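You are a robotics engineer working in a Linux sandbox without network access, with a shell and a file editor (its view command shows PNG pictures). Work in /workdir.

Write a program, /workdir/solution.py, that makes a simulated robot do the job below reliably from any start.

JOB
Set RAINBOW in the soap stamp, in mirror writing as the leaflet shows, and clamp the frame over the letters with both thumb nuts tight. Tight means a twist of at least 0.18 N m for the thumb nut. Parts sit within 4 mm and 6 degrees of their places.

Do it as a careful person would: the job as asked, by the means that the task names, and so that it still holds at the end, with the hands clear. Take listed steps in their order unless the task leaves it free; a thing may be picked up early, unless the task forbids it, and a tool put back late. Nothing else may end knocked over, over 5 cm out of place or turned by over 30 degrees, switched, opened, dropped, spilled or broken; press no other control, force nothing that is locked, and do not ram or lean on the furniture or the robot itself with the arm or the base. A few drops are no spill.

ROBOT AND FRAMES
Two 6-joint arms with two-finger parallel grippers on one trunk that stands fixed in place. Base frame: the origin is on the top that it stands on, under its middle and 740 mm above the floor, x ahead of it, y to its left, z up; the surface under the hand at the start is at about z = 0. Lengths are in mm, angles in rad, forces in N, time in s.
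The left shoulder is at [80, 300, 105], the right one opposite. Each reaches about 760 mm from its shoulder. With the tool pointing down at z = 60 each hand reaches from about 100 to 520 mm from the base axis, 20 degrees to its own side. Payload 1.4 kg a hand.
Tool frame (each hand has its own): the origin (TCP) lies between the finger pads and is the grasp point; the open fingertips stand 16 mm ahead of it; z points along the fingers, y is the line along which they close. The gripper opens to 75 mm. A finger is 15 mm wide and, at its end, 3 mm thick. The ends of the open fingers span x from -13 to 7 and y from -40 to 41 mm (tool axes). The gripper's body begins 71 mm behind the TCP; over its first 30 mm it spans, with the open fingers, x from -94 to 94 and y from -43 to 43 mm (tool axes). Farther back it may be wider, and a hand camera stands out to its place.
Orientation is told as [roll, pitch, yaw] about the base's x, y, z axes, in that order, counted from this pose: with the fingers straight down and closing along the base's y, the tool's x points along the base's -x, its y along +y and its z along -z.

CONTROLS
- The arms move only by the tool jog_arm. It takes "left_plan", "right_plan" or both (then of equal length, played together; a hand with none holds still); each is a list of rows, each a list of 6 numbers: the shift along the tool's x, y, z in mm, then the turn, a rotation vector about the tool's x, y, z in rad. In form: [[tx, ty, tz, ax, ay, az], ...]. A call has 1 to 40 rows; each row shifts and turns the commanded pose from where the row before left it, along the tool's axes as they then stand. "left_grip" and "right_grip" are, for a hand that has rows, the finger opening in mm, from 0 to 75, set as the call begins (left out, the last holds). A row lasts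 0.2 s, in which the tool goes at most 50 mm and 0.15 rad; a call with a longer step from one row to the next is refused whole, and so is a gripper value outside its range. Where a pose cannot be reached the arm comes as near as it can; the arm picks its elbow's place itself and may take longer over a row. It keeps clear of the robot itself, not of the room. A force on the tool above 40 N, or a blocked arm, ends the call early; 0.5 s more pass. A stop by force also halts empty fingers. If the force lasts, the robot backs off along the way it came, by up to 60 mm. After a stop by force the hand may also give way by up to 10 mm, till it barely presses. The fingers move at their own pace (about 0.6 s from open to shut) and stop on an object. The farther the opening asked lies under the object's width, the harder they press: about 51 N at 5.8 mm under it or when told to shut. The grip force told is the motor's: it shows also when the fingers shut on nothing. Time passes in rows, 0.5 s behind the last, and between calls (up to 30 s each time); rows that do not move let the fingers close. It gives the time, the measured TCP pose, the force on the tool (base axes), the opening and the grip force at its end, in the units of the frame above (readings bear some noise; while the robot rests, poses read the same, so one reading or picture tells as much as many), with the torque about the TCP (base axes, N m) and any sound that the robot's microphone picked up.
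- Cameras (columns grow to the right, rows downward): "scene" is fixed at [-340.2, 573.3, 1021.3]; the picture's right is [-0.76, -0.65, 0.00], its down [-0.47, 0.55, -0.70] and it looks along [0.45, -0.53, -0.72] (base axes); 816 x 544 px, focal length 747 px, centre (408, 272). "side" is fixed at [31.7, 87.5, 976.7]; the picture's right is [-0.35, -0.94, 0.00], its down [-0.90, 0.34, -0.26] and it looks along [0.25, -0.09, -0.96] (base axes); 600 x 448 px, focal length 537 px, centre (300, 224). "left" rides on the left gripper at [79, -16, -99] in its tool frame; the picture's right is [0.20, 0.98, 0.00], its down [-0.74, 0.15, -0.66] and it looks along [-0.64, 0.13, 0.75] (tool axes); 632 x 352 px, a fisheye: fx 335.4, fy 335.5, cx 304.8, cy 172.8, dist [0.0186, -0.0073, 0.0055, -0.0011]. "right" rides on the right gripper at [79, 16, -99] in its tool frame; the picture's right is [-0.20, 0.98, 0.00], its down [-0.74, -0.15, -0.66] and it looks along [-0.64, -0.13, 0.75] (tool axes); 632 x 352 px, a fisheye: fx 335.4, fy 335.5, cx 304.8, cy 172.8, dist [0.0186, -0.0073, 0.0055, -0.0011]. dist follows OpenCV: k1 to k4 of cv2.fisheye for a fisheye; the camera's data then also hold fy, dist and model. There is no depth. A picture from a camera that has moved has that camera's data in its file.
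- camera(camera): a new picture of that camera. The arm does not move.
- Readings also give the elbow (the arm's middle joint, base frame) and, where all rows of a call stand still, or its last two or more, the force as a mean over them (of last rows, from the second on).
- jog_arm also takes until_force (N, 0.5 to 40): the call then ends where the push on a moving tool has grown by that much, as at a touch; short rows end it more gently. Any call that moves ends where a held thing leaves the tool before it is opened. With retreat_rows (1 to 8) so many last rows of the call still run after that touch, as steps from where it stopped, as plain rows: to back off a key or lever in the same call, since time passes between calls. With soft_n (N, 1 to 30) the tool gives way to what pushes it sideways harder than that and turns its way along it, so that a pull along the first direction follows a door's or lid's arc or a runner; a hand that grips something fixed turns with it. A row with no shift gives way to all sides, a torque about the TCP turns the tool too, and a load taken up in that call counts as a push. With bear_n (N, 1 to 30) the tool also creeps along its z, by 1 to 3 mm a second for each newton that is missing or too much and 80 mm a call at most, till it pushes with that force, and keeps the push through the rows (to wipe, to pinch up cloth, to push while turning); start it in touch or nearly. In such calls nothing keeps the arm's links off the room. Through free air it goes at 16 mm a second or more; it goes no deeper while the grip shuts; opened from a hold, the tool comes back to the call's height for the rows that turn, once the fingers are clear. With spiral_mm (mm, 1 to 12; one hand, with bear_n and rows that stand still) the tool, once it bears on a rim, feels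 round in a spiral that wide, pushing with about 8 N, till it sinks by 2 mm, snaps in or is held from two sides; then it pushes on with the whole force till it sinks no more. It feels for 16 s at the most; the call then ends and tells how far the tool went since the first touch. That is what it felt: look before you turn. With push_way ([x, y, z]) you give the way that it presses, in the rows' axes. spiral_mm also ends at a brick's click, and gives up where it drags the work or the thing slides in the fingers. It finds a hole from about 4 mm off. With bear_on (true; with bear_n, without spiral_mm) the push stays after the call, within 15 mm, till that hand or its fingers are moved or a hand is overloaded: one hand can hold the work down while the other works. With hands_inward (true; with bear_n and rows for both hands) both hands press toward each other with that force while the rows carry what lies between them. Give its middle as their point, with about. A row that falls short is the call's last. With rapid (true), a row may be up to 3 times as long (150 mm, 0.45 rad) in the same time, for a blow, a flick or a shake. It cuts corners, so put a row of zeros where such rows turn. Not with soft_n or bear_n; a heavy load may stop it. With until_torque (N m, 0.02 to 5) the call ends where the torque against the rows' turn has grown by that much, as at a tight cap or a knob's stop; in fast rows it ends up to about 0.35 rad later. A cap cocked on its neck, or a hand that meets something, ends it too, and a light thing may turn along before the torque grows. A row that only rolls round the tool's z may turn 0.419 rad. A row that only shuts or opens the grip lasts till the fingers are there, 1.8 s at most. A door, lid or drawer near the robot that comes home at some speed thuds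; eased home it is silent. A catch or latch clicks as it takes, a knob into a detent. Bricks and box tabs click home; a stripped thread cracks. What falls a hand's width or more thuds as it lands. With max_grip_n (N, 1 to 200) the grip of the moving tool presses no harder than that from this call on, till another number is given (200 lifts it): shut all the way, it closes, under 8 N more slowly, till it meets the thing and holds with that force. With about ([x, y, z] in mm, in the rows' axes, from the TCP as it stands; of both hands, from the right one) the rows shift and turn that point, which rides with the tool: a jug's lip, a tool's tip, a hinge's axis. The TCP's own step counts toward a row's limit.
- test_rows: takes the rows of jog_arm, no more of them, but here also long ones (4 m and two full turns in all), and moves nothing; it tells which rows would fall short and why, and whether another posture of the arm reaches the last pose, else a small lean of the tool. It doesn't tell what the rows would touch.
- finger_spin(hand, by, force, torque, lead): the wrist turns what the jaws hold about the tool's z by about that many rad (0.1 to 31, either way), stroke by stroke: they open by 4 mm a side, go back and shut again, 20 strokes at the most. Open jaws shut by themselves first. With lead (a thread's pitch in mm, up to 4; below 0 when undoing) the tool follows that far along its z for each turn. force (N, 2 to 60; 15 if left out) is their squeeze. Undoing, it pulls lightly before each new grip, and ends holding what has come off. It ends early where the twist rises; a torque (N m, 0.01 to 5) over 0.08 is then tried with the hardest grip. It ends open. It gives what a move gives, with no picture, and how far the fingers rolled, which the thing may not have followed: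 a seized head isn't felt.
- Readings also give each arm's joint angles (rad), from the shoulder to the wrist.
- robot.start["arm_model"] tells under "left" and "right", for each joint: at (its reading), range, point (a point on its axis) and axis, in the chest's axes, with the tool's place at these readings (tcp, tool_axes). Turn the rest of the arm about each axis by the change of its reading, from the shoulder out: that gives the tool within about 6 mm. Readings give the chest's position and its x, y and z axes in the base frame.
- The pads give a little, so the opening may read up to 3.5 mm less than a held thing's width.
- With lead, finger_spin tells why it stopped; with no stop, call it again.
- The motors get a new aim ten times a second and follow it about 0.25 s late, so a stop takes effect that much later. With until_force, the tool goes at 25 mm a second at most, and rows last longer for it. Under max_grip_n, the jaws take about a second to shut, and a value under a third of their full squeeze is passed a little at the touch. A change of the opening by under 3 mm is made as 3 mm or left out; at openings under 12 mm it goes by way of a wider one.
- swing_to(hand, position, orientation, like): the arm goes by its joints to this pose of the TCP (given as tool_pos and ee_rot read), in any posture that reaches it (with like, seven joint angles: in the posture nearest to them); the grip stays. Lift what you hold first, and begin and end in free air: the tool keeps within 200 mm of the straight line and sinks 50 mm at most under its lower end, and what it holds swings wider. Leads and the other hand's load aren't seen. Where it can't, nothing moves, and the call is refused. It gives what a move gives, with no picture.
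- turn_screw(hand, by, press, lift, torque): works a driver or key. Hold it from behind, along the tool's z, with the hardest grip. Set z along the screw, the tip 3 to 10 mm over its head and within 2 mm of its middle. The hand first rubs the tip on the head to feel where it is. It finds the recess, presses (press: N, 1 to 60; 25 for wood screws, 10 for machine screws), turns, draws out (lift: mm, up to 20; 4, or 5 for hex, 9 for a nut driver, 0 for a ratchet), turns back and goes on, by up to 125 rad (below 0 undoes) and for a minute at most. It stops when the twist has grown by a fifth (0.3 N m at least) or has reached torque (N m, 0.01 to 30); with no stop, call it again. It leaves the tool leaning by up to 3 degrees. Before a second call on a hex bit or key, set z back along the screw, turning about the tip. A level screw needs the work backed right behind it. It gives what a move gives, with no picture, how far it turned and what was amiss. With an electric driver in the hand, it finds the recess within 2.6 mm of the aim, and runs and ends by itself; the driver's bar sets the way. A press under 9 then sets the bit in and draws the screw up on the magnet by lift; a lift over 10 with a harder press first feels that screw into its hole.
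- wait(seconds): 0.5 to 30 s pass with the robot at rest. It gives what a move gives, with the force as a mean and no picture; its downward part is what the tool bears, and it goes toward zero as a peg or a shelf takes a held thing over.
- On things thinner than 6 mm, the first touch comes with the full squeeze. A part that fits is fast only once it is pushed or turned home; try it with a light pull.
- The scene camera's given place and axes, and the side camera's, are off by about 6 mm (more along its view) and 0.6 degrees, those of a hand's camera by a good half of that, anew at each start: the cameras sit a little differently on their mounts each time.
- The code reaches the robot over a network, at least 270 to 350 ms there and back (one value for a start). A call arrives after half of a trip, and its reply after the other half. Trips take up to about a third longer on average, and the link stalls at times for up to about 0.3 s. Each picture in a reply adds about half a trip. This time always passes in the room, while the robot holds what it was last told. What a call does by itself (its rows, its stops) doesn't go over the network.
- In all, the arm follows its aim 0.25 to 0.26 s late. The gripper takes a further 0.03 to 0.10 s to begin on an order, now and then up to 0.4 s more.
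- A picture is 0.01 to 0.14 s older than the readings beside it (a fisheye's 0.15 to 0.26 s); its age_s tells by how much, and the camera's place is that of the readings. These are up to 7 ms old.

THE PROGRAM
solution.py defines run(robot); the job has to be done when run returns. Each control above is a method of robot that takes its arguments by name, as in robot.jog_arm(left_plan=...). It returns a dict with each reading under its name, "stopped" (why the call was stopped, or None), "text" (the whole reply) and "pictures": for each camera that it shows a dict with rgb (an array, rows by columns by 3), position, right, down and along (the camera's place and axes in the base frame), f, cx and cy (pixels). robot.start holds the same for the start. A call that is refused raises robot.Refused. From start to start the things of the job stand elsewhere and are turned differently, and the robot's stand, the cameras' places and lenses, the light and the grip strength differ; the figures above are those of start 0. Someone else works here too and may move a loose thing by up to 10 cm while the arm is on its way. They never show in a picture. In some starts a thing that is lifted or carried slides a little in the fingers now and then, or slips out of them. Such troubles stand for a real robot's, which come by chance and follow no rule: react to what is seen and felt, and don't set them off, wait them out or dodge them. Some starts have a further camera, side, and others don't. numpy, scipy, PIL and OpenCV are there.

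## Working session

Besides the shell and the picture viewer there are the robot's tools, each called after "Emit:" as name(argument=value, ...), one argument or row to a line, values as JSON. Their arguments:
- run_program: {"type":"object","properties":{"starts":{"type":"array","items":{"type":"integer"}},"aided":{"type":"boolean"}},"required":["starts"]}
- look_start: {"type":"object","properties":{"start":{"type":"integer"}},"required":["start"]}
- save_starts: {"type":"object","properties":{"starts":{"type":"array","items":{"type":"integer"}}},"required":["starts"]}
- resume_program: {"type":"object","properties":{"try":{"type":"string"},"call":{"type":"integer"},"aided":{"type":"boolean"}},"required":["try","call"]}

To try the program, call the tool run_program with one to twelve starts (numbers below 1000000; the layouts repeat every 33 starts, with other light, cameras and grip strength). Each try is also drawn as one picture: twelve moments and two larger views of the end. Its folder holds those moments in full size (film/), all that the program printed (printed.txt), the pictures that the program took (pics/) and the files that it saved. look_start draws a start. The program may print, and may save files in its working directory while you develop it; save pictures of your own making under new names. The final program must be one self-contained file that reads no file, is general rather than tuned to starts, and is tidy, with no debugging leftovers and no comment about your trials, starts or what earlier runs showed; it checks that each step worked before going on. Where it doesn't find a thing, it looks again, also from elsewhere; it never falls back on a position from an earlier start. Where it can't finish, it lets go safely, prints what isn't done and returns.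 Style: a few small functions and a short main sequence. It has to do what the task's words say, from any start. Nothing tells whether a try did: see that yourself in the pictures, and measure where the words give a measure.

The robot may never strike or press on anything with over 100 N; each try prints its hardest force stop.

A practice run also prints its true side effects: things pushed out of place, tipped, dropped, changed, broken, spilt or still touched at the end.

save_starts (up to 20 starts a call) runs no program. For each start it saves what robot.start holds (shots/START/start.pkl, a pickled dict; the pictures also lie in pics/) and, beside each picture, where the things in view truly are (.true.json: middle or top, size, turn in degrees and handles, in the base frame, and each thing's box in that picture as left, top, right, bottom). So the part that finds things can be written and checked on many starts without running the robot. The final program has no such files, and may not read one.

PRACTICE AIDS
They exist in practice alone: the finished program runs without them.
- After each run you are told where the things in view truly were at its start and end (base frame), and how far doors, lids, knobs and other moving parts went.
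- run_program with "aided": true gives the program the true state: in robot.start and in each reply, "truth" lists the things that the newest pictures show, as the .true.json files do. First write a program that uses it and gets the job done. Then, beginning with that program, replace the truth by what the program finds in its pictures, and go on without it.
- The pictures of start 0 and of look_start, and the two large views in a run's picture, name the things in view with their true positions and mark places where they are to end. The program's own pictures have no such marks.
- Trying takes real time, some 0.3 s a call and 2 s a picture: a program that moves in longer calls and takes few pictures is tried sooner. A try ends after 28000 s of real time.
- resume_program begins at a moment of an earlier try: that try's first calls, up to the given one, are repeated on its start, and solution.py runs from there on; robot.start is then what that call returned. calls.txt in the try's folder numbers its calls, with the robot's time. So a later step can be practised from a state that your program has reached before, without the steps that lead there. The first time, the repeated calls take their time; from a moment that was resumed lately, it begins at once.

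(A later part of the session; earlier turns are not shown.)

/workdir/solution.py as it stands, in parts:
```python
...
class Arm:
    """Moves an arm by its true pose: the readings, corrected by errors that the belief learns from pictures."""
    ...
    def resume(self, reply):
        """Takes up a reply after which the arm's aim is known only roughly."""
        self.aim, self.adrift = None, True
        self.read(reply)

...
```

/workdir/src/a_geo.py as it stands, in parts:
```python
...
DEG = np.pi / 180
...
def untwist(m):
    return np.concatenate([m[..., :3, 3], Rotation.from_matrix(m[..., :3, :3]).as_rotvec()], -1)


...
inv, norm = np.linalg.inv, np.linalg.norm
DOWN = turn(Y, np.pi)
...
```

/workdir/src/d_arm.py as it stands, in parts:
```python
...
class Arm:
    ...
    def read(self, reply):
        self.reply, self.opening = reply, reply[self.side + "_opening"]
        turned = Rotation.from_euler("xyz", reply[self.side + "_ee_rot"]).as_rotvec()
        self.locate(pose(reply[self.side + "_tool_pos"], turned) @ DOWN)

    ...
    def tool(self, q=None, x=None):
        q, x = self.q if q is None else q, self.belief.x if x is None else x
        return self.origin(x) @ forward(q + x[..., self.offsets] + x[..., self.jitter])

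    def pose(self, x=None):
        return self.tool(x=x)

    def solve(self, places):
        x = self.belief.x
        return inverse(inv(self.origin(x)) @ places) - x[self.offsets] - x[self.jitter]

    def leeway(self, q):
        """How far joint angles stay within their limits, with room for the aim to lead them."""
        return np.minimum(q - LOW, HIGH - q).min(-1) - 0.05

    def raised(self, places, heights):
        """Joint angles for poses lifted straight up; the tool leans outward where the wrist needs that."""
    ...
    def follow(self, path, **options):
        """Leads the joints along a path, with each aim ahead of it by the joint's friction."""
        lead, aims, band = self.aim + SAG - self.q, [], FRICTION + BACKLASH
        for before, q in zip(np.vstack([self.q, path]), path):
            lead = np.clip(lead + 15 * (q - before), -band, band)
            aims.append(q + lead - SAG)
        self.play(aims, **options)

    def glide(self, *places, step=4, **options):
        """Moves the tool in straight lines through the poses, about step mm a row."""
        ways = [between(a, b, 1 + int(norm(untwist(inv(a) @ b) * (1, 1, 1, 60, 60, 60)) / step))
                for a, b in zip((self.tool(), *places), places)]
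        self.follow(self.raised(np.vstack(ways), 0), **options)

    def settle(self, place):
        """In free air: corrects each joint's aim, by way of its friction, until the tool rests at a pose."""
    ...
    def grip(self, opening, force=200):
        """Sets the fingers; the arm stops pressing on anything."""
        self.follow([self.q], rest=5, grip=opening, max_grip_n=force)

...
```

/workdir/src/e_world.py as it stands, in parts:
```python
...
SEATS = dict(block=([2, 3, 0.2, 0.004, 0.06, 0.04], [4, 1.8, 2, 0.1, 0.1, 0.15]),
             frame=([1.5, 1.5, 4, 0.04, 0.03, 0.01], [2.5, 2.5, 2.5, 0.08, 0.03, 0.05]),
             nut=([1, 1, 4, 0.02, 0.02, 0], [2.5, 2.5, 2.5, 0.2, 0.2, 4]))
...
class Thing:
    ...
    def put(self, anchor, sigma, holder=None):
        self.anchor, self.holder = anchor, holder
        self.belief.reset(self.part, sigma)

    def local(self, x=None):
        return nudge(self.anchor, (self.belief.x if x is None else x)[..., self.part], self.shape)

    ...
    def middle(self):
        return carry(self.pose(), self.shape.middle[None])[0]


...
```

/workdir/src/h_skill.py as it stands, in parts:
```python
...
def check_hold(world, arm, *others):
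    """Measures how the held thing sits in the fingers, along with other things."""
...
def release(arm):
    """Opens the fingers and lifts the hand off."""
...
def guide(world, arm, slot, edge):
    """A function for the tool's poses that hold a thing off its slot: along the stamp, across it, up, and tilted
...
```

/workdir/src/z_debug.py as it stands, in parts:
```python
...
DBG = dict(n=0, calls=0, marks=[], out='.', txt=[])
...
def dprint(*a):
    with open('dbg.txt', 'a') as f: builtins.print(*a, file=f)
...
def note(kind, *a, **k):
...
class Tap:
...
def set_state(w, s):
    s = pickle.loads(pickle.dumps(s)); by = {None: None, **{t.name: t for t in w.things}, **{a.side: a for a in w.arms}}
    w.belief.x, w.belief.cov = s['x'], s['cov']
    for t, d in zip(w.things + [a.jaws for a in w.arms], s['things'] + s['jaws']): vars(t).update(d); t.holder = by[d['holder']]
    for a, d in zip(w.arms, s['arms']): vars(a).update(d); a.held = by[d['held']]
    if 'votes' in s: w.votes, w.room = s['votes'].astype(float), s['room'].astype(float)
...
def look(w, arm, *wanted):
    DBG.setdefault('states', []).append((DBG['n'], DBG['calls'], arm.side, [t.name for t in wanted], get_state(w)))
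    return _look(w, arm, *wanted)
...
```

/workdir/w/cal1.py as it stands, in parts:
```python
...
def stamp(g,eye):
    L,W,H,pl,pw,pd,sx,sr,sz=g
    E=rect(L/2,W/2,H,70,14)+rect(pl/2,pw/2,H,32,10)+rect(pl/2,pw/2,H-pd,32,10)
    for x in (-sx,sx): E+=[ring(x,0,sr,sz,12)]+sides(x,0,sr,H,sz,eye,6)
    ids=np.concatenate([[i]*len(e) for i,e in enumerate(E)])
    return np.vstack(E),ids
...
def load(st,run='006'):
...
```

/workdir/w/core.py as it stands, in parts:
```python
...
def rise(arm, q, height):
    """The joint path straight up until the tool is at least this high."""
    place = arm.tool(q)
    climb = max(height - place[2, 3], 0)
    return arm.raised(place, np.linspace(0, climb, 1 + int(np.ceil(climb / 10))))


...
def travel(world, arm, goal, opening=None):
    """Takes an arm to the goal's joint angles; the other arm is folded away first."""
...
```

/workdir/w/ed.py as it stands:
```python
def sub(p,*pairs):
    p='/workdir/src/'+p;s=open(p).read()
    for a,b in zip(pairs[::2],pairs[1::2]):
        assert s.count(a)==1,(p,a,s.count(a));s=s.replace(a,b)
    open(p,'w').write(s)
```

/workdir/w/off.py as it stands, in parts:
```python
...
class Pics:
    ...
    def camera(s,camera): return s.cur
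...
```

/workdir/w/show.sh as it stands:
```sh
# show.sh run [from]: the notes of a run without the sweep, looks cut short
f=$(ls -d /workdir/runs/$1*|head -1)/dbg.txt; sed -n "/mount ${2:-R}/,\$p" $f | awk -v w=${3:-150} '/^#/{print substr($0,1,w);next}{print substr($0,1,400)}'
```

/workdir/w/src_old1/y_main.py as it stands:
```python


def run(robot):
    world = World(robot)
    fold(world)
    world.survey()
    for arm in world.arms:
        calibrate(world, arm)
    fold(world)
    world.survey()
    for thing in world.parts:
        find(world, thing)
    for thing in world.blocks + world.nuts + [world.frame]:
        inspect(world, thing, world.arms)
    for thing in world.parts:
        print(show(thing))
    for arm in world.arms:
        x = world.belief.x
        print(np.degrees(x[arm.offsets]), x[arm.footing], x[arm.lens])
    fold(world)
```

```bash
cd /workdir; cat src/h_skill.py src/y_main.py src/z_debug.py
```

```text
# ---------------------------------------------------------------- picking and placing

def rested(shape, place):
    """The resting pose on the top that is nearest to a pose."""
    ups = shape.rests[:, 2, :3] @ place[:3, :3].T
    up = ups[ups[:, 2].argmax()]
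    place = nudge(place, np.r_[0, 0, 0, unit(np.cross(up, Z)) * np.arccos(min(up[2], 1))], shape)
    return pose(-Z * carry(place, shape.corners)[:, 2].min()) @ place


def holding(arm):
    return arm.held and abs(arm.opening + 1 - grasps(arm.held.shape)[1][arm.held.grasp]) < 4.5


def pick(world, thing, arm, grasp):
    """Looks at a thing from close by, grips it and lifts it."""
    tools, widths, _ = grasps(thing.shape)
    before = thing.pose()
    travel(world, arm, arm.raised(before @ tools[grasp] @ pose(-55 * Z), 0), widths[grasp] + SLACK)
    if thing not in world.look(arm, thing).seen or not alike(before, thing.pose(), 7, 0.25):
        raise Trouble(f"{thing.name} is not where it was")
    hold = thing.pose() @ tools[grasp]
    arm.glide(hold @ pose(-12 * Z), pose(1.5 * Z) @ hold)
    arm.settle(hold)
    note("grip", thing.name, untwist(inv(hold) @ arm.tool()))
    miss = untwist(inv(hold) @ arm.tool())[:3] * (1, 0, 1)
    arm.grip(0, 40)
    thing.put(pose(-miss) @ inv(tools[grasp]), IN_HAND / 2, arm)
    arm.held, thing.grasp = thing, grasp
    if not holding(arm):
        raise Trouble(f"the fingers missed {thing.name}")
    arm.follow(rise(arm, arm.q, arm.tool()[2, 3] + 45))


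def check_hold(world, arm, *others):
    """Measures how the held thing sits in the fingers, along with other things."""
    for _ in range(3):
        if not holding(arm):
            break
        if arm.held in world.look(arm, arm.held, *others).seen:
            note("hold", arm.held.name, arm.opening, untwist(arm.held.local() @ grasps(arm.held.shape)[0][arm.held.grasp]))
            return
        world.belief.loosen(arm.held.part, 4 * IN_HAND)
    raise Trouble(f"{arm.held.name} is not in the fingers as it should be")


def tool_for(arm, place):
    """The tool's pose that brings the held thing to a pose."""
    return place @ inv(arm.held.local())


def release(arm):
    """Opens the fingers and lifts the hand off."""
    thing, arm.held = arm.held, None
    thing.put(thing.pose(), thing.sigma)
    thing.sure, thing.worth = False, 0
    arm.grip(grasps(thing.shape)[1][thing.grasp] + SLACK)
    arm.follow(rise(arm, arm.q, arm.tool()[2, 3] + 50))


def set_down(world, arm, place):
    """Stands the held thing on the top."""
    thing = arm.held
    travel(world, arm, arm.raised(tool_for(arm, place), 35))
    check_hold(world, arm)
    arm.glide(tool_for(arm, pose(-2.5 * Z) @ place))
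    release(arm)
    thing.put(rested(thing.shape, thing.pose()), STANDING)
    thing.sure = True
    world.look(arm, thing)


def let_go(world):
    """Frees the hands: what they still hold is set down on the open top."""
    for arm in world.arms:
        if holding(arm):
            try:
                set_down(world, arm, parking(world, arm))
            except Trouble as trouble:
                print(trouble)
        if arm.held:
            release(arm)


# ---------------------------------------------------------------- fitting the parts

def guide(world, arm, slot, edge):
    """A function for the tool's poses that hold a thing off its slot: along the stamp, across it, up, and tilted
    about the line `edge` mm to one side of its middle. That side goes down; it is the one the arm manages better."""
    def at(along, across, up, tilt, side=None):
        side = side or lower
        change = pose(slot[:3, 3] + (along, side * (across + edge), up), -side * tilt * DEG * X)
        return tool_for(arm, world.stamp.pose() @ change @ pose(-slot[:3, 3] - side * edge * Y) @ slot)

    lower = max((1, -1), key=lambda side: arm.leeway(arm.solve(at(0, 0, 20, 15, side))))
    return at


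def height_over(world, thing, slot):
    return (inv(world.stamp.pose() @ slot) @ thing.pose())[2, 3]


def set_letter(world, arm, slot):
    """Puts the held block in the pocket like a book on a shelf: one end of its foot first, that end against
    the wall, upright, and then along the row up to its neighbour."""
    at = guide(world, arm, slot, 0)
    for _ in range(3):
        travel(world, arm, arm.raised(at(-10, -3.5, 42, 12), 0))
        check_hold(world, arm, world.stamp)
        arm.glide(at(-8, -3.5, 15, 12))
        check_hold(world, arm, world.stamp)
        arm.settle(at(-5, -3.5, 12, 12))
        arm.glide(at(-1.5, -3.5, 10, 12), at(-1.5, -3.5, 2, 12), at(3, -3.5, 2, 12), at(-2, -3.5, 2, 12), step=1.5)
        note("down", untwist(inv(world.stamp.pose() @ slot) @ arm.held.pose()), arm.reply[arm.side + "_contact_force"])
        arm.glide(at(-1.5, 6, 1, 12), at(-1.5, 4, -4, 0), at(-1.5, 0, -4, 0), at(4, 0, -3, 0), step=1.5)
        note("pressed", untwist(inv(world.stamp.pose() @ slot) @ arm.held.pose()), arm.reply[arm.side + "_contact_force"])
        if height_over(world, arm.held, slot) < 1.2:
            return release(arm)
    raise Trouble(f"{arm.held.name} does not go into the pocket")


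def set_frame(world, arm, slot):
    """Hooks one rail of the held frame behind the letters, swings it level over them and works it down the studs."""
    at = guide(world, arm, slot, 10.85)
    for _ in range(3):
        travel(world, arm, arm.raised(at(1.3, 3.5, 50, 18), 0))
        check_hold(world, arm, world.stamp)
        arm.glide(at(1.3, 3.5, 29, 18))
        check_hold(world, arm, world.stamp)
        arm.settle(at(1.3, 3.5, 28, 18))
        arm.glide(at(1.3, 3.5, 19.5, 18), at(1.3, -1.5, 19.5, 18), at(1.3, -1.5, 19.5, 0), at(0, 0, 18, 0), step=1.2)
        note("hooked", untwist(inv(world.stamp.pose() @ slot) @ arm.held.pose()))
        check_hold(world, arm, world.stamp)
        arm.glide(at(0, 0, 11, 0), step=1.2)
        note("studs", untwist(inv(world.stamp.pose() @ slot) @ arm.held.pose()))
        arm.glide(*[at(r * np.cos(a), r * np.sin(a), 11, 0) for r, a in zip(np.linspace(2.5, 0, 20), np.arange(20))], step=2)
        note("shaken", untwist(inv(world.stamp.pose() @ slot) @ arm.held.pose()))
        arm.glide(at(0, 0, -5, 0), step=2)
        note("pressed", untwist(inv(world.stamp.pose() @ slot) @ arm.held.pose()), arm.reply[arm.side + "_contact_force"])
        if height_over(world, arm.held, slot) < 3:
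            return release(arm)
    raise Trouble("the frame does not go over the letters and studs")


def set_nut(world, arm, slot):
    """Sets the held nut on its stud and turns it until it is tight."""
    at = guide(world, arm, slot, 0)
    travel(world, arm, arm.raised(at(0, 0, 40, 0), 0))
    check_hold(world, arm, world.stamp, world.frame)
    arm.glide(at(0, 0, 15, 0))
    check_hold(world, arm, world.stamp, world.frame)
    arm.settle(at(0, 0, 13, 0))
    arm.glide(at(0, 0, 4, 0), step=1.2)
    note("on stud", untwist(inv(world.stamp.pose() @ slot) @ arm.held.pose()), arm.reply[arm.side + "_contact_force"])
    for _ in range(4):
        reply = world.robot.finger_spin(hand=arm.side, by=31, force=15, torque=0.3, lead=1)
        arm.resume(reply)
        note("spun", untwist(inv(world.stamp.pose() @ slot) @ arm.tool()), reply["text"])
        world.look(arm)
    release(arm)


def in_place(world, thing, slot, arm):
    """Looks whether a thing lies flat in its slot; if not, it counts as loose again."""
    thing.put(slot, SEATS[thing.shape.kind][0], world.stamp)
    thing.sure = True
    seen = thing in world.look(arm, thing, world.stamp).seen or inspect(world, thing, world.arms)
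    note("after", seen, untwist(inv(slot) @ thing.local()))
    if seen and np.all(abs(untwist(inv(slot) @ thing.local())) < SEATS[thing.shape.kind][1]):
        return True
    thing.put(thing.pose(), LOOSE * (0.1, 0.1, 2, 2, 2, 0.4))
    thing.sure = seen
    return False


def mount(world, thing, slots, fit, steepest=35 * DEG):
    """Brings a thing to one of its poses in the stamp and checks it there; whatever goes wrong, it begins anew."""
    for attempt in range(5):
        try:
            find(world, thing)
            if alike(thing.pose(), rested(thing.shape, thing.pose()), 4, 0.13):
                thing.put(rested(thing.shape, thing.pose()), STANDING)
            arm, grasp, place, direct = plan(world, thing, world.stamp.pose() @ slots, steepest)
            slot = inv(world.stamp.pose()) @ place
            pick(world, thing, arm, grasp)
            if not direct:
                set_down(world, arm, place)
                continue
            fit(world, arm, slot)
            if in_place(world, thing, slot, arm):
                return
        except Trouble as trouble:
            print(trouble)
            note("trouble", trouble)
            thing.grudge = RANDOM.uniform(0, attempt / 2, (2, len(grasps(thing.shape)[0])))
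            let_go(world)
    raise Trouble(f"{thing.name} could not be put in its place")


def letter_slots(block):
    """A block's poses in the stamp: seen from above, the word runs from right to left."""
    widths = [width for _, width in LETTERS.values()]
    i = list(LETTERS).index(block.name)
    slot = pose((POCKET / 2 - sum(widths[:i]) - widths[i] / 2, 0, FLOOR))
    return np.array([slot] if block.name in STROKES else [slot, slot @ HALF_TURN])


def run(robot):
    world = World(robot)
    for arm in world.arms:
        sweep(world, arm)
    for block in world.blocks:
        mount(world, block, letter_slots(block), set_letter)
    mount(world, world.frame, pose(23 * Z, [0 * Z, np.pi * Z]), set_frame)
    for nut, x in zip(world.nuts[:1], (STUD, -STUD)):
        mount(world, nut, pose((x, 0, 31), np.outer(np.arange(0, 360, 20) * DEG, Z)), set_nut, 3 * DEG)
    fold(world)


# ---------------------------------------------------------------- debug
import os, pickle, time
DBG = dict(n=0, calls=0, marks=[], out='.', txt=[])
import builtins
def dprint(*a):
    with open('dbg.txt', 'a') as f: builtins.print(*a, file=f)
np.set_printoptions(linewidth=200, suppress=True, precision=2)
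def _dots(im, px, c, s, r=14):
    for p in px:
        if np.abs(p).max() < 3000: cv2.circle(im, (int(((p[0]+.5)*s-.5)*16), int(((p[1]+.5)*s-.5)*16)), r, c, -1, cv2.LINE_AA, 4)
def _img(view, s):
    im = view.rgb[..., ::-1]; im = 255 * (im / 255) ** .7
    return cv2.resize(im.astype(np.uint8), None, fx=s, fy=s, interpolation=cv2.INTER_CUBIC)
def _save(im, tag):
    os.makedirs(DBG['out'] + '/dbg', exist_ok=True); cv2.imwrite(f"{DBG['out']}/dbg/{DBG['n']:03d}_{tag}.jpg", im); DBG['n'] += 1
def show(t):
    M = t.pose(); return f"{t.name}:{t.middle().round(1)} yaw {np.degrees(np.arctan2(M[1,0],M[0,0])):.1f} tilt {np.degrees(np.arccos(M[2,2].clip(-1,1))):.1f}"
def note(kind, *a, **k):
    if kind == 'track':
        view, thing, place, points, least = a; ok = not (k['fit'] < .3 or k['support'] < least or k['surprise'] > 30)
        DBG['marks'].append((view, view.project(carry(place, points)), ok))
        DBG['txt'].append(f"{thing.name}{'' if ok else '!!'} {k['fit']:.2f}m{merit(view, thing.shape, place[None])[0]:.2f}/{k['share']:.2f}/{k['support']:.2f}/{k['surprise']:.0f}")
    elif kind == 'letter':
        DBG['txt'].append(f"[{k['upright']:+.2f}]"); DBG.setdefault('letters', []).append((a[1].name, a[0].sample(a[0].project(carry(a[2] @ (HALF_TURN if k['upright'] < 0 else np.eye(4)), grid(np.arange(-10, 10.1, .25), np.arange(12, -12.1, -.25), [TALL])))).reshape(81, 97, 3).swapaxes(0, 1), k['upright']))
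    elif kind == 'look':
        view, world, arm, wanted, seen = a; im = _img(view, 2)
        for v, px, ok in DBG['marks']:
            if v is view: _dots(im, px, (0, 255, 0) if ok else (0, 0, 255), 2)
        dprint(f"#{DBG['n']} c{DBG.get('calls')} look {arm.side[0]} {arm.tool()[:3,3].round()} {[t.name for t in wanted]}:", ' '.join(DBG['txt']).replace('0.', '.').replace('1.00', '1'))
        DBG.setdefault('views', []).append((DBG['calls'], arm.side, arm.aim.copy(), arm.opening))
        _save(im, arm.side); DBG['marks'] = []; DBG['txt'] = []
    elif kind == 'lead':
        if a[2] > .38: DBG['txt'].append(f"?{a[0].name}{a[1][:2,3].round().astype(int).tolist()}{'' if a[1][2,2]>.9 else 'L'}{a[2]:.2f}".replace(', ', ','))
    elif kind == 'chart':
        w = a[0]; im = np.stack([128 + w.room * 3, 128 + w.votes * 60, 255 * (w.room > 0)], -1).clip(0, 255).astype(np.uint8)
        im = cv2.resize(im, None, fx=3, fy=3, interpolation=0)
        for t in w.standing(): _dots(im, (carry(t.pose(), t.shape.outline[:, 0])[:, 1::-1] - w.spots[0, 0, 1::-1]) / 4, (0, 0, 0), 3, 14)
        _save(im[::-1, ::-1], 'chart')
    else: dprint(kind, *a, *(f'{n}={v}' for n, v in k.items()))
np.set_printoptions(legacy='1.25')
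class Tap:
    def __init__(s, robot): s.r = robot; s.start = robot.start; s.Refused = robot.Refused; s.log = [('start', {}, s.slim(robot.start))]; DBG['calls'] = 0
    def slim(s, r):
        r = dict(r)
        if r.get('pictures'): r['pictures'] = {c: dict(p, rgb=cv2.imencode('.png', p['rgb'])[1]) for c, p in r['pictures'].items()}
        return r
    def __getattr__(s, name):
        def call(**k):
            try: r = getattr(s.r, name)(**k)
            except s.Refused as e: print('REFUSED', name, e); s.log.append((name, k, str(e))); raise
            s.log.append((name, k, s.slim(r))); DBG['calls'] += 1
            if r.get('stopped') or 'short' in r['text'] or name == 'finger_spin' or 'sound' in r['text'] or 'heard' in r['text'].lower(): dprint(f"   c{DBG['calls']} {name}:", r.get('stopped'), '|', ' '.join(l for l in r['text'].split('\n') if not l.startswith(('left', 'right', 'chest', 'time')))[:400])
            return r
        return call
_run = run
def run(robot):
    tap = Tap(robot); t = time.process_time()
    try: _run(tap)
    finally:
        pickle.dump(tap.log, open('log.pkl', 'wb')); pickle.dump(DBG.get('letters'), open('letters.pkl', 'wb')); pickle.dump(DBG.get('views'), open('views.pkl', 'wb')); pickle.dump(DBG.get('plays'), open('plays.pkl', 'wb')); pickle.dump((DBG.get('states'), DBG.get('mounts')), open('states.pkl', 'wb')); print('cpu', round(time.process_time() - t))
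def get_state(w):
    nm = lambda h: None if h is None else getattr(h, 'side', None) or h.name
    th = lambda t: {k: (nm(v) if k == 'holder' else v) for k, v in vars(t).items() if k not in ('shape', 'belief', 'sigma')}
    return pickle.loads(pickle.dumps(dict(x=w.belief.x, cov=w.belief.cov.astype(float), things=[th(t) for t in w.things], jaws=[th(a.jaws) for a in w.arms],
        arms=[{k: (nm(v) if k == 'held' else v) for k, v in vars(a).items() if k not in ('robot', 'belief', 'jaws', 'reply')} for a in w.arms])))
def set_state(w, s):
    s = pickle.loads(pickle.dumps(s)); by = {None: None, **{t.name: t for t in w.things}, **{a.side: a for a in w.arms}}
    w.belief.x, w.belief.cov = s['x'], s['cov']
    for t, d in zip(w.things + [a.jaws for a in w.arms], s['things'] + s['jaws']): vars(t).update(d); t.holder = by[d['holder']]
    for a, d in zip(w.arms, s['arms']): vars(a).update(d); a.held = by[d['held']]
    if 'votes' in s: w.votes, w.room = s['votes'].astype(float), s['room'].astype(float)
_look, _mount = World.look, mount
def look(w, arm, *wanted):
    DBG.setdefault('states', []).append((DBG['n'], DBG['calls'], arm.side, [t.name for t in wanted], get_state(w)))
    return _look(w, arm, *wanted)
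World.look = look
def mount(w, thing, *a, **k):
    dprint('==== mount', thing.name, 'at call', DBG['calls'])
    DBG.setdefault('mounts', {})[thing.name] = DBG['calls'], dict(get_state(w), votes=w.votes.astype('f2'), room=w.room.astype('f2'))
    return _mount(w, thing, *a, **k)
_play = Arm.play
def play(a, aims, **k):
    q0, aim0 = a.q, a.aim
    try: _play(a, aims, **k)
    finally: DBG.setdefault('plays', []).append((DBG['calls'], a.side, q0, aim0, np.array(aims), a.q, a.reply[a.side + '_contact_force'], k, a.reply['time_s']))
Arm.play = play
```

```bash
cd /workdir; sh w/show.sh 019 "nut 1" 0 | grep -v '^$' | cut -c1-700; cat runs/019_start0/printed.txt | tail -20; cat runs/019_start0/calls.txt | tail -40 | cut -c1-200
```

```text
==== mount nut 1 at call 284
plan nut 1 right 37 direct cost=5.8 direct=5.8 least=5.4 tool=[[-0.0, 0.0, -1.0], [0.0, -0.0, 18.0]]
   c287 jog_arm: None | 
trouble the right arm was stopped: out of reach
plan nut 1 right 37 direct cost=5.7 direct=5.7 least=5.3 tool=[[-0.0, 0.0, -1.0], [0.0, -0.0, 18.0]]
grip nut 1 [ 0.66  0.24  0.19 -0.   -0.    0.01]
hold nut 1 24.1 [-2.78 -0.16  0.55  0.    0.02  0.  ]
hold nut 1 24.1 [-4.03 -0.4   2.28  0.01 -0.01  0.  ]
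on stud [-0.15 -0.78  6.16 -0.01 -0.    0.01] [2.4, -1.3, 8.3]
   c305 finger_spin: the arm has no room for the strokes | fingers rolled: 1.1 strokes: 4 stopped: the arm has no room for the strokes
spun [ 0.67  1.32 14.27 -1.2   2.89 -0.03] time_s: 1033.4
left_tool_pos: [303.1, 442.0, 152.8]
left_ee_rot: [0.061, -1.164, 0.475]
left_contact_force: [0.4, 0.0, 1.0]
left_ft_torque: [0.0, -0.02, 0.01]
left_opening: 60.2
left_grasp_force: 0.0
left_joint angles: [-0.51, -0.826, 0.0, 2.62, 0.183, 1.599, -0.014]
left_elbow: [-92.1, 215.1, 284.1]
right_tool_pos: [215.8, -228.9, 44.5]
right_ee_rot: [0.035, -0.016, -1.801]
right_contact_force: [3.3, -0.5, 2.2]
right_ft_torque: [-0.05, -0.05, 0.15]
right_opening: 43.4
right_grasp_force: 10.9
right_joint angles: [0.225, -0.489, 0.0, 2.512, 1.096, 1.6, 2.025]
right_elbow: [-41.0, -322.8, 338.0]
chest position: [0.0, 0.1, 105.1]
chest axes: [[1.0, 0.0, 0.0], [0.0, 1.0, 0.0], [0.0, 0.0, 1.0]]
fingers rolled: 1.1
strokes: 4
stopped: the arm has no room for the strokes
   c307 finger_spin: the grip shut on nothing | fingers rolled: 0.017 strokes: 1 stopped: the grip shut on nothing
spun [-2.27 -0.45 20.23  3.    0.85  0.08] time_s: 1097.2
left_tool_pos: [303.1, 442.0, 152.8]
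left_ee_rot: [0.061, -1.164, 0.475]
left_contact_force: [-0.3, 0.0, 0.3]
left_mean force: [-0.03, 0.32, -0.02]
left_ft_torque: [-0.01, -0.02, -0.01]
left_opening: 60.2
left_grasp_force: 0.1
left_joint angles: [-0.51, -0.826, 0.0, 2.62, 0.183, 1.599, -0.014]
left_elbow: [-92.1, 215.1, 284.1]
right_tool_pos: [219.0, -222.5, 49.9]
right_ee_rot: [-0.012, 0.016, 1.103]
right_contact_force: [-0.2, -0.2, 3.1]
right_mean force: [-0.2, -0.54, 2.46]
right_ft_torque: [-0.04, -0.11, 0.06]
right_opening: 25.2
right_grasp_force: 13.5
right_joint angles: [0.593, -0.173, 0.0, 2.288, 1.033, 1.59, -0.51]
right_elbow: [39.0, -314.2, 365.1]
chest position: [0.0, 0.1, 105.1]
chest axes: [[1.0, 0.0, 0.0], [0.0, 1.0, 0.0], [0.0, 0.0, 1.0]]
fingers rolled: 0.017
strokes: 1
stopped: the grip shut on nothing
   c309 finger_spin: None | fingers rolled: 5.707 strokes: 7
spun [-3.51 -2.93 21.42 -2.82  1.32 -0.1 ] time_s: 1165.2
left_tool_pos: [303.1, 442.0, 152.8]
left_ee_rot: [0.061, -1.164, 0.475]
left_contact_force: [-0.1, -0.1, 0.6]
left_mean force: [-0.02, 0.0, -0.01]
left_ft_torque: [0.01, 0.03, -0.02]
left_opening: 60.2
left_grasp_force: 0.0
left_joint angles: [-0.51, -0.826, 0.0, 2.62, 0.183, 1.599, -0.014]
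left_elbow: [-92.1, 215.1, 284.1]
right_tool_pos: [217.9, -222.8, 49.7]
right_ee_rot: [-0.047, -0.009, -0.323]
right_contact_force: [2.0, -1.0, 1.8]
right_mean force: [2.16, -1.33, 1.89]
right_ft_torque: [0.1, -0.01, 0.03]
right_opening: 74.5
right_grasp_force: 0.1
right_joint angles: [0.34, -0.178, 0.0, 2.29, 1.052, 1.613, 0.663]
right_elbow: [35.0, -308.8, 365.0]
chest position: [0.0, 0.1, 105.1]
chest axes: [[1.0, 0.0, 0.0], [0.0, 1.0, 0.0], [0.0, 0.0, 1.0]]
fingers rolled: 5.707
strokes: 7
   c311 finger_spin: the grip shut on nothing | fingers rolled: 3.334 strokes: 6 stopped: the grip shut on nothing
spun [-2.19  5.34 17.58 -1.78  2.54 -0.06] time_s: 1237.2
left_tool_pos: [303.1, 442.0, 152.8]
left_ee_rot: [0.061, -1.164, 0.473]
left_contact_force: [-0.5, -0.8, -0.3]
left_mean force: [0.03, -0.02, 0.07]
left_ft_torque: [0.02, 0.01, -0.01]
left_opening: 60.2
left_grasp_force: 0.1
left_joint angles: [-0.51, -0.826, 0.0, 2.62, 0.183, 1.599, -0.014]
left_elbow: [-92.1, 215.1, 284.1]
right_tool_pos: [220.9, -231.0, 47.1]
right_ee_rot: [-0.005, -0.04, -1.368]
right_contact_force: [0.6, 1.2, 1.7]
right_mean force: [0.86, 1.03, 1.65]
right_ft_torque: [-0.02, -0.17, 0.03]
right_opening: 31.8
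right_grasp_force: 10.7
right_joint angles: [0.19, -0.353, 0.0, 2.419, 1.079, 1.611, 1.559]
right_elbow: [-10.1, -313.1, 353.0]
chest position: [0.0, 0.1, 105.1]
chest axes: [[1.0, 0.0, 0.0], [0.0, 1.0, 0.0], [0.0, 0.0, 1.0]]
fingers rolled: 3.334
strokes: 6
stopped: the grip shut on nothing
after True [-0.61  0.75  0.85 -0.01 -0.01  0.  ]
the fingers missed N
the right arm was stopped: stopped in row 9 (right hand): the held thing left the tool; the commanded pose is now the measured one
the right arm was stopped: out of reach
cpu 91
279 933.4 s jog_arm
280 940.3 s jog_arm
281 943.3 s jog_arm
282 945.4 s jog_arm
283 948.0 s jog_arm
284 948.4 s camera
285 955.4 s jog_arm
286 955.7 s camera
287 960.5 s jog_arm
288 964.3 s jog_arm
289 965.3 s swing_to
290 967.5 s jog_arm
291 967.9 s camera
292 972.8 s jog_arm
293 974.2 s jog_arm
294 975.6 s jog_arm
295 978.0 s jog_arm
296 980.7 s jog_arm
297 987.2 s jog_arm
298 987.5 s camera
299 991.2 s jog_arm
300 991.5 s camera
301 994.5 s jog_arm
302 996.0 s jog_arm
303 997.4 s jog_arm
304 1000.2 s jog_arm
305 1033.4 s finger_spin
306 1033.7 s camera
307 1097.2 s finger_spin
308 1097.5 s camera
309 1165.2 s finger_spin
310 1165.5 s camera
311 1237.2 s finger_spin
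312 1237.5 s camera
313 1240.6 s jog_arm
314 1243.4 s jog_arm
315 1243.7 s camera
316 1246.1 s jog_arm
317 1247.2 s swing_to
318 1255.0 s jog_arm
```

```bash
cd /workdir; ls runs/019_start0; cat w/build.sh w/show.sh w/ed.py; cat w/fake.py | head -60; python -c "
import json;d=json.load(open('shots/0/pics/000_scene.true.json')) if __import__('os').path.exists('shots/0/pics/000_scene.true.json') else None
print(d)" | cut -c1-1500; ls shots | head -3; ls shots/0
```

```text
calls.txt
dbg
dbg.txt
film
film.png
letters.pkl
log.pkl
pics
plays.pkl
printed.txt
solution.py
states.pkl
views.pkl
cd /workdir; cat src/[a-z]_*.py > solution.py; python -c "import solution"
# show.sh run [from]: the notes of a run without the sweep, looks cut short
f=$(ls -d /workdir/runs/$1*|head -1)/dbg.txt; sed -n "/mount ${2:-R}/,\$p" $f | awk -v w=${3:-150} '/^#/{print substr($0,1,w);next}{print substr($0,1,400)}'
def sub(p,*pairs):
    p='/workdir/src/'+p;s=open(p).read()
    for a,b in zip(pairs[::2],pairs[1::2]):
        assert s.count(a)==1,(p,a,s.count(a));s=s.replace(a,b)
    open(p,'w').write(s)
# replay: python fake.py runs/NNN_startS   (feeds recorded replies to the current code)
import sys,pickle,os,cv2,numpy as np
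sys.path.insert(0,'/workdir')
class Refused(Exception): pass
def fat(r):
    r=dict(r)
    if r.get('pictures'): r['pictures']={c:dict(p,rgb=cv2.imdecode(p['rgb'],1)) for c,p in r['pictures'].items()}
    return r
class Replay:
    Refused=Refused
    def __init__(s,d): s.log=pickle.load(open(d+'/log.pkl','rb'));s.start=fat(s.log[0][2]);s.i=0
    def __getattr__(s,name):
        def call(**k):
            s.i+=1
            if s.i>=len(s.log) or s.log[s.i][0]!=name: print('replay ends at',s.i,name);raise SystemExit
            if isinstance(s.log[s.i][2],str): raise Refused(s.log[s.i][2])
            return fat(s.log[s.i][2])
        return call
if __name__=='__main__':
    import solution
    d=os.path.abspath(sys.argv[1]);os.makedirs('/tmp/rp',exist_ok=True);os.chdir('/tmp/rp');os.system('rm -rf dbg dbg.txt')
    solution.run(Replay(d))
{'time_s': 0.0, 'things': [{'name': 'red letter block', 'centre': [395.0, -165.0, 15.0], 'size': [13.0, 28.0, 29.0], 'yaw': 26.0, 'tilt': 0, 'foot_top_z': [0.0, 29.0], 'box': [360, 243, 370, 262]}, {'name': 'orange letter block', 'centre': [330.0, 1.0, 15.0], 'size': [14.0, 28.0, 29.0], 'yaw': -125.0, 'tilt': 0, 'foot_top_z': [0.0, 29.0], 'box': [322, 308, 333, 330]}, {'name': 'yellow letter block', 'centre': [261.0, 106.0, 15.0], 'size': [10.0, 28.0, 29.0], 'yaw': 154.0, 'tilt': 0, 'foot_top_z': [0.0, 29.0], 'box': [304, 367, 322, 385]}, {'name': 'green letter block', 'centre': [150.0, 113.0, 15.0], 'size': [14.0, 28.0, 29.0], 'yaw': -136.0, 'tilt': 0, 'foot_top_z': [0.0, 29.0], 'box': [354, 405, 363, 428]}, {'name': 'teal letter block', 'centre': [381.0, -101.0, 15.0], 'size': [13.0, 28.0, 29.0], 'yaw': 165.0, 'tilt': 0, 'foot_top_z': [0.0, 29.0], 'box': [339, 264, 355, 283]}, {'name': 'blue letter block', 'centre': [76.0, -103.0, 15.0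], 'size': [14.0, 28.0, 29.0], 'yaw': 0.0, 'tilt': 0, 'foot_top_z': [0.0, 29.0], 'box': [470, 347, 486, 369]}, {'name': 'purple letter block', 'centre': [217.0, 20.0, 15.0], 'size': [17.0, 28.0, 29.0], 'yaw': 8.0, 'tilt': 0, 'foot_top_z': [0.0, 29.0], 'box': [359, 346, 376, 370]}, {'name': 'clamp frame', 'centre': [292.0, -329.0, 4.0], 'size': [204.0, 40.0, 8.0], 'yaw': -5.0, 'tilt': 0, 'foot_top_z': [0.0, 8.0], 'box': [416, 206, 505, 267]}, {'name': 'thumb nut', 'centre': [306.0, 121.0, 6.0], 'size': [26.0, 25.0, 12.0], 'yaw': 64.0, 'tilt': 0
0
1
10
pics
start.pkl
```

```bash
cd /workdir; cat > w/resume.py <<'EOF'
# python resume.py RUN NAME : builds solution.py so that it goes on at that mount of that run
import sys,glob,pickle,zlib,base64,os
d=sorted(glob.glob(f'/workdir/runs/{sys.argv[1]}*'))[0];name=sys.argv[2]
call,state=pickle.load(open(d+'/states.pkl','rb'))[1][name]
start=pickle.load(open(d+'/log.pkl','rb'))[0][2]
start=dict(start,pictures={c:{k:v for k,v in p.items() if k!='rgb'} for c,p in start['pictures'].items()})
blob=base64.b85encode(zlib.compress(pickle.dumps((name,call,state,start)))).decode()
os.system('sh /workdir/w/build.sh')
open('/workdir/solution.py','a').write(f'\nimport zlib, base64\nDBG["resume"] = pickle.loads(zlib.decompress(base64.b85decode({blob!r})))\n')
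print(os.path.basename(d),'call',call,len(blob))
EOF
cd w; python - <<'EOF'
from ed import sub
sub('z_debug.py',
"""    tap = Tap(robot); t = time.process_time()
""","""    tap = Tap(robot); t = time.process_time()
    if 'resume' in DBG: tap.now = tap.start; tap.start = DBG['resume'][3]; DBG['calls'] = DBG['resume'][1]; tap.log = [('start', {}, tap.start)] * (DBG['calls'] + 1)
""",
"""    dprint('==== mount', thing.name""","""    if 'resume' in DBG:
        if thing.name != DBG['resume'][0]: return
        set_state(w, DBG.pop('resume')[2])
    dprint('==== mount', thing.name""",
"""_play = Arm.play
""","""_sweep = sweep
def sweep(*a):
    if 'resume' not in DBG: _sweep(*a)
def truth(world, arm, *names):
    r = world.robot.camera(camera='scene')
    return ' | '.join(f"{t['name']} {t['centre']} yaw {t['yaw']} tilt {t['tilt']}" for t in r.get('truth', []) if any(n in t['name'] for n in names))
_play = Arm.play
""")
EOF
python - <<'EOF'
import pickle
log=pickle.load(open('/workdir/runs/019_start0/log.pkl','rb'))
for i in (300,304,305,306,308,310,312,315):
    n,k,r=log[i]
    t=r.get('truth')
    print(i,n,[x for x in (t if isinstance(t,list) else t['things'] if t else []) if 'nut' in x['name'] or 'stamp' in x['name']])
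print(log[305][2].keys())
EOF
```

```text
300 camera [{'name': 'thumb nut', 'centre': [306.0, 121.0, 6.0], 'size': [26.0, 25.0, 12.0], 'yaw': 64.0, 'tilt': 0, 'foot_top_z': [0.0, 12.0]}, {'name': 'thumb nut', 'centre': [216.0, -228.0, 53.0], 'size': [26.0, 25.0, 12.0], 'yaw': -116.0, 'tilt': 2, 'foot_top_z': [46.0, 59.0]}, {'name': 'soap stamp body', 'centre': [216.0, -141.0, 20.0], 'size': [210.0, 44.0, 40.0], 'yaw': -90.0, 'tilt': 0, 'foot_top_z': [0.0, 40.0]}, {'name': 'stamp leaflet', 'centre': [552.0, -106.0, 133.0], 'size': [420.0, 193.0, 265.0], 'yaw': -93.0, 'tilt': 0, 'foot_top_z': [0.0, 265.0]}]
304 jog_arm [{'name': 'thumb nut', 'centre': [306.0, 121.0, 6.0], 'size': [26.0, 25.0, 12.0], 'yaw': 64.0, 'tilt': 0, 'foot_top_z': [0.0, 12.0]}, {'name': 'thumb nut', 'centre': [214.0, -228.0, 45.0], 'size': [26.0, 25.0, 12.0], 'yaw': -116.0, 'tilt': 0, 'foot_top_z': [39.0, 51.0]}, {'name': 'soap stamp body', 'centre': [216.0, -141.0, 20.0], 'size': [210.0, 44.0, 40.0], 'yaw': -90.0, 'tilt': 0, 'foot_top_z': [0.0, 40.0]}, {'name': 'stamp leaflet', 'centre': [552.0, -106.0, 133.0], 'size': [420.0, 193.0, 265.0], 'yaw': -93.0, 'tilt': 0, 'foot_top_z': [0.0, 265.0]}]
305 finger_spin [{'name': 'thumb nut', 'centre': [306.0, 121.0, 6.0], 'size': [26.0, 25.0, 12.0], 'yaw': 64.0, 'tilt': 0, 'foot_top_z': [0.0, 12.0]}, {'name': 'thumb nut', 'centre': [217.0, -228.0, 43.0], 'size': [26.0, 25.0, 12.0], 'yaw': -174.0, 'tilt': 0, 'foot_top_z': [37.0, 49.0]}, {'name': 'soap stamp body', 'centre': [217.0, -140.0, 20.0], 'size': [210.0, 44.0, 40.0], 'yaw': -90.0, 'tilt': 0, 'foot_top_z': [0.0, 40.0]}, {'name': 'stamp leaflet', 'centre': [552.0, -106.0, 133.0], 'size': [420.0, 193.0, 265.0], 'yaw': -93.0, 'tilt': 0, 'foot_top_z': [0.0, 265.0]}]
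306 camera [{'name': 'thumb nut', 'centre': [306.0, 121.0, 6.0], 'size': [26.0, 25.0, 12.0], 'yaw': 64.0, 'tilt': 0, 'foot_top_z': [0.0, 12.0]}, {'name': 'thumb nut', 'centre': [217.0, -228.0, 43.0], 'size': [26.0, 25.0, 12.0], 'yaw': -174.0, 'tilt': 0, 'foot_top_z': [37.0, 49.0]}, {'name': 'soap stamp body', 'centre': [217.0, -140.0, 20.0], 'size': [210.0, 44.0, 40.0], 'yaw': -90.0, 'tilt': 0, 'foot_top_z': [0.0, 40.0]}, {'name': 'stamp leaflet', 'centre': [552.0, -106.0, 133.0], 'size': [420.0, 193.0, 265.0], 'yaw': -93.0, 'tilt': 0, 'foot_top_z': [0.0, 265.0]}]
308 camera [{'name': 'thumb nut', 'centre': [306.0, 121.0, 6.0], 'size': [26.0, 25.0, 12.0], 'yaw': 64.0, 'tilt': 0, 'foot_top_z': [0.0, 12.0]}, {'name': 'thumb nut', 'centre': [218.0, -228.0, 43.0], 'size': [26.0, 25.0, 12.0], 'yaw': -174.0, 'tilt': 0, 'foot_top_z': [37.0, 49.0]}, {'name': 'soap stamp body', 'centre': [218.0, -140.0, 20.0], 'size': [210.0, 44.0, 40.0], 'yaw': -90.0, 'tilt': 0, 'foot_top_z': [0.0, 40.0]}, {'name': 'stamp leaflet', 'centre': [552.0, -106.0, 133.0], 'size': [420.0, 193.0, 265.0], 'yaw': -93.0, 'tilt': 0, 'foot_top_z': [0.0, 265.0]}]
310 camera [{'name': 'thumb nut', 'centre': [306.0, 121.0, 6.0], 'size': [26.0, 25.0, 12.0], 'yaw': 64.0, 'tilt': 0, 'foot_top_z': [0.0, 12.0]}, {'name': 'thumb nut', 'centre': [218.0, -227.0, 41.0], 'size': [26.0, 25.0, 12.0], 'yaw': 163.0, 'tilt': 0, 'foot_top_z': [35.0, 47.0]}, {'name': 'soap stamp body', 'centre': [218.0, -139.0, 20.0], 'size': [210.0, 44.0, 40.0], 'yaw': -90.0, 'tilt': 0, 'foot_top_z': [0.0, 40.0]}, {'name': 'stamp leaflet', 'centre': [552.0, -106.0, 133.0], 'size': [420.0, 193.0, 265.0], 'yaw': -93.0, 'tilt': 0, 'foot_top_z': [0.0, 265.0]}]
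312 camera [{'name': 'thumb nut', 'centre': [306.0, 121.0, 6.0], 'size': [26.0, 25.0, 12.0], 'yaw': 64.0, 'tilt': 0, 'foot_top_z': [0.0, 12.0]}, {'name': 'thumb nut', 'centre': [219.0, -227.0, 41.0], 'size': [26.0, 25.0, 12.0], 'yaw': -75.0, 'tilt': 1, 'foot_top_z': [35.0, 48.0]}, {'name': 'soap stamp body', 'centre': [218.0, -139.0, 20.0], 'size': [210.0, 44.0, 40.0], 'yaw': -90.0, 'tilt': 1, 'foot_top_z': [0.0, 41.0]}, {'name': 'stamp leaflet', 'centre': [552.0, -106.0, 133.0], 'size': [420.0, 193.0, 265.0], 'yaw': -93.0, 'tilt': 0, 'foot_top_z': [0.0, 265.0]}]
315 camera [{'name': 'thumb nut', 'centre': [306.0, 121.0, 6.0], 'size': [26.0, 25.0, 12.0], 'yaw': 64.0, 'tilt': 0, 'foot_top_z': [0.0, 12.0]}, {'name': 'thumb nut', 'centre': [218.0, -227.0, 41.0], 'size': [26.0, 25.0, 12.0], 'yaw': -76.0, 'tilt': 0, 'foot_top_z': [35.0, 47.0]}, {'name': 'soap stamp body', 'centre': [218.0, -139.0, 20.0], 'size': [210.0, 44.0, 40.0], 'yaw': -90.0, 'tilt': 0, 'foot_top_z': [0.0, 40.0]}, {'name': 'stamp leaflet', 'centre': [552.0, -106.0, 133.0], 'size': [420.0, 193.0, 265.0], 'yaw': -93.0, 'tilt': 0, 'foot_top_z': [0.0, 265.0]}]
dict_keys(['stopped', 'text', 'time_s', 'left_tool_pos', 'left_ee_rot', 'left_contact_force', 'left_ft_torque', 'left_opening', 'left_grasp_force', 'left_joint angles', 'left_elbow', 'right_tool_pos', 'right_ee_rot', 'right_contact_force', 'right_ft_torque', 'right_opening', 'right_grasp_force', 'right_joint angles', 'right_elbow', 'chest position', 'chest axes', 'fingers rolled', 'strokes', 'truth', 'pictures'])
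```

```bash
cd /workdir/w; python - <<'EOF'
import re
p='/workdir/src/h_skill.py';s=open(p).read()
a=s.index('def set_nut');b=s.index('def in_place')
s=s[:a]+'''def stroke(world, arm, slot):
    """The joint path of the longest clockwise turn that the fingers can make round a nut in its slot."""
    q = arm.solve(world.stamp.pose() @ slot @ pose(18.5 * Z, np.outer(np.arange(0, 360, 5) * DEG, Z)) @ DOWN)
    q = q[q[:, 5].argsort()]
    runs = ndimage.label(arm.leeway(q) > 0.02)[0]
    return q[runs == np.bincount(runs, runs > 0).argmax()]


def set_nut(world, arm, slot):
    """Sets the held nut on its stud and turns it until it is tight."""
    at = guide(world, arm, slot, 0)
    travel(world, arm, arm.raised(at(0, 0, 40, 0), 0))
    check_hold(world, arm, world.stamp, world.frame)
    note("T", truth(world, arm, 'nut', 'soap'), arm.held.middle())
    arm.glide(at(0, 0, 15, 0))
    check_hold(world, arm, world.stamp, world.frame)
    arm.settle(at(0, 0, 13, 0))
    note("T", truth(world, arm, 'nut', 'soap'), arm.held.middle())
    arm.glide(at(0, 0, 4, 0), step=1.2)
    note("on stud", untwist(inv(world.stamp.pose() @ slot) @ arm.held.pose()), arm.reply[arm.side + "_contact_force"])
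    note("T", truth(world, arm, 'nut', 'soap'), arm.held.middle())
    arm.glide(*[at(r * np.cos(a), r * np.sin(a), 4, 0) for r, a in zip(np.linspace(2, 0, 14), np.arange(14))], step=2)
    note("shaken", untwist(inv(world.stamp.pose() @ slot) @ arm.held.pose()), arm.reply[arm.side + "_contact_force"])
    note("T", truth(world, arm, 'nut', 'soap'), arm.held.middle())
    nut = arm.held
    release(arm)
    note("T", truth(world, arm, 'nut', 'soap'))
    nut.put(slot @ pose(6 * Z), SEATS["nut"][0], world.stamp)
    nut.sure = True
    path = stroke(world, arm, slot)
    note("path", len(path), path[0], path[-1])
    travel(world, arm, arm.raised(arm.tool(path[0]), 30), 40)
    world.look(arm, nut, world.stamp)
    for i in range(12):
        path = stroke(world, arm, slot)
        arm.glide(arm.tool(path[0]))
        arm.settle(arm.tool(path[0]))
        arm.grip(0, 20)
        note("gripped", arm.opening, arm.reply[arm.side + "_grasp_force"], untwist(inv(arm.tool(path[0])) @ arm.tool()))
        for part in np.array_split(path, 4):
            arm.follow(part)
            note("  ", (arm.aim - arm.q)[5] * 1e3, arm.reply[arm.side + "_ft_torque"], arm.reply[arm.side + "_contact_force"], arm.opening, untwist(inv(arm.tool(part[-1])) @ arm.tool())[:3])
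        arm.grip(40)
        world.look(arm, nut, world.stamp)
        T = truth(world, arm, 'nut', 'soap')
        note("T", T, untwist(inv(slot) @ nut.local()))
        if abs(float(T.split('yaw')[-1].split()[0]) + 90) > 8: break
        arm.follow(path[::-1])
    arm.follow(rise(arm, arm.q, 100))


'''+s[b:]
open(p,'w').write(s)
EOF
python resume.py 019 "nut 1"
```

```text
019_start0 call 284 228468
```

Emit:
resume_program(
  try="019_start0",
  call=284,
  aided=true,
)

```text
start 0: the program crashed; ended at 1565 s after 217 calls; force stops 0; side effects: none; picture: runs/020_start0/film.png
truly, at the start (base frame, mm): red letter block middle [395.0, -165.0, 15.0], turned 26.0 degrees; orange letter block middle [330.0, 1.0, 15.0], turned -125.0 degrees; yellow letter block middle [261.0, 106.0, 15.0], turned 154.0 degrees; green letter block middle [150.0, 113.0, 15.0], turned -136.0 degrees; teal letter block middle [381.0, -101.0, 15.0], turned 165.0 degrees; blue letter block middle [76.0, -103.0, 15.0], turned 0.0 degrees; purple letter block middle [217.0, 20.0, 15.0], turned 8.0 degrees; clamp frame middle [292.0, -329.0, 4.0], turned -5.0 degrees; thumb nut middle [306.0, 121.0, 6.0], turned 64.0 degrees; thumb nut middle [146.0, -212.0, 6.0], turned 5.0 degrees; red soap arch middle [298.0, -442.0, 27.0], turned -86.0 degrees; letter rack middle [315.0, -140.0, 6.0], turned -90.0 degrees; stamp leaflet middle [552.0, -106.0, 133.0], turned -93.0 degrees; soap stamp body middle [217.0, -140.0, 20.0], turned -90.0 degrees; green soap arch middle [213.0, -458.0, 17.0], turned -94.0 degrees; yellow soap arch middle [355.0, -600.0, 20.0], turned -93.0 degrees
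truly, at the end (base frame, mm): red letter block middle [216.0, -182.0, 31.0], turned -90.0 degrees; orange letter block middle [216.0, -169.0, 31.0], turned -90.0 degrees; yellow letter block middle [216.0, -157.0, 31.0], turned 90.0 degrees; green letter block middle [216.0, -145.0, 31.0], turned -90.0 degrees; teal letter block middle [216.0, -131.0, 31.0], turned -90.0 degrees; blue letter block middle [216.0, -118.0, 31.0], turned 90.0 degrees; purple letter block middle [216.0, -102.0, 31.0], turned -90.0 degrees; clamp frame middle [215.0, -141.0, 27.0], turned 90.0 degrees; thumb nut middle [306.0, 121.0, 6.0], turned 64.0 degrees; thumb nut middle [111.0, -248.0, 6.0], turned 50.0 degrees; soap stamp body middle [216.0, -140.0, 20.0], turned -90.0 degrees; letter rack middle [315.0, -140.0, 6.0], turned -90.0 degrees; red soap arch middle [298.0, -442.0, 27.0], turned -86.0 degrees; green soap arch middle [213.0, -458.0, 17.0], turned -94.0 degrees; stamp leaflet middle [552.0, -106.0, 133.0], turned -93.0 degrees; rainbow mould middle [240.0, -600.0, 20.0], turned -90.0 degrees
the right arm was stopped: out of reach
no way to take nut 1
no way to take nut 1
no way to take nut 1
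cpu 21
Traceback (most recent call last):
  File "solution.py", line 1357, in run
    try: _run(tap)
         ~~~~^^^^^
  File "solution.py", line 1295, in run
    mount(world, nut, pose((x, 0, 31), np.outer(np.arange(0, 360, 20) * DEG, Z)), set_nut, 3 * DEG)
    ~~~~~^^^^^^^^^^^^^^^^^^^^^^^^^^^^^^^^^^^^^^^^^^^^^^^^^^^^^^^^^^^^^^^^^^^^^^^^^^^^^^^^^^^^^^^^^^
  File "solution.py", line 1382, in mount
    return _mount(w, thing, *a, **k)
  File "solution.py", line 1276, in mount
    raise Trouble(f"{thing.name} could not be put in its place")
<run_path>.Trouble: nut 1 could not be put in its place
```

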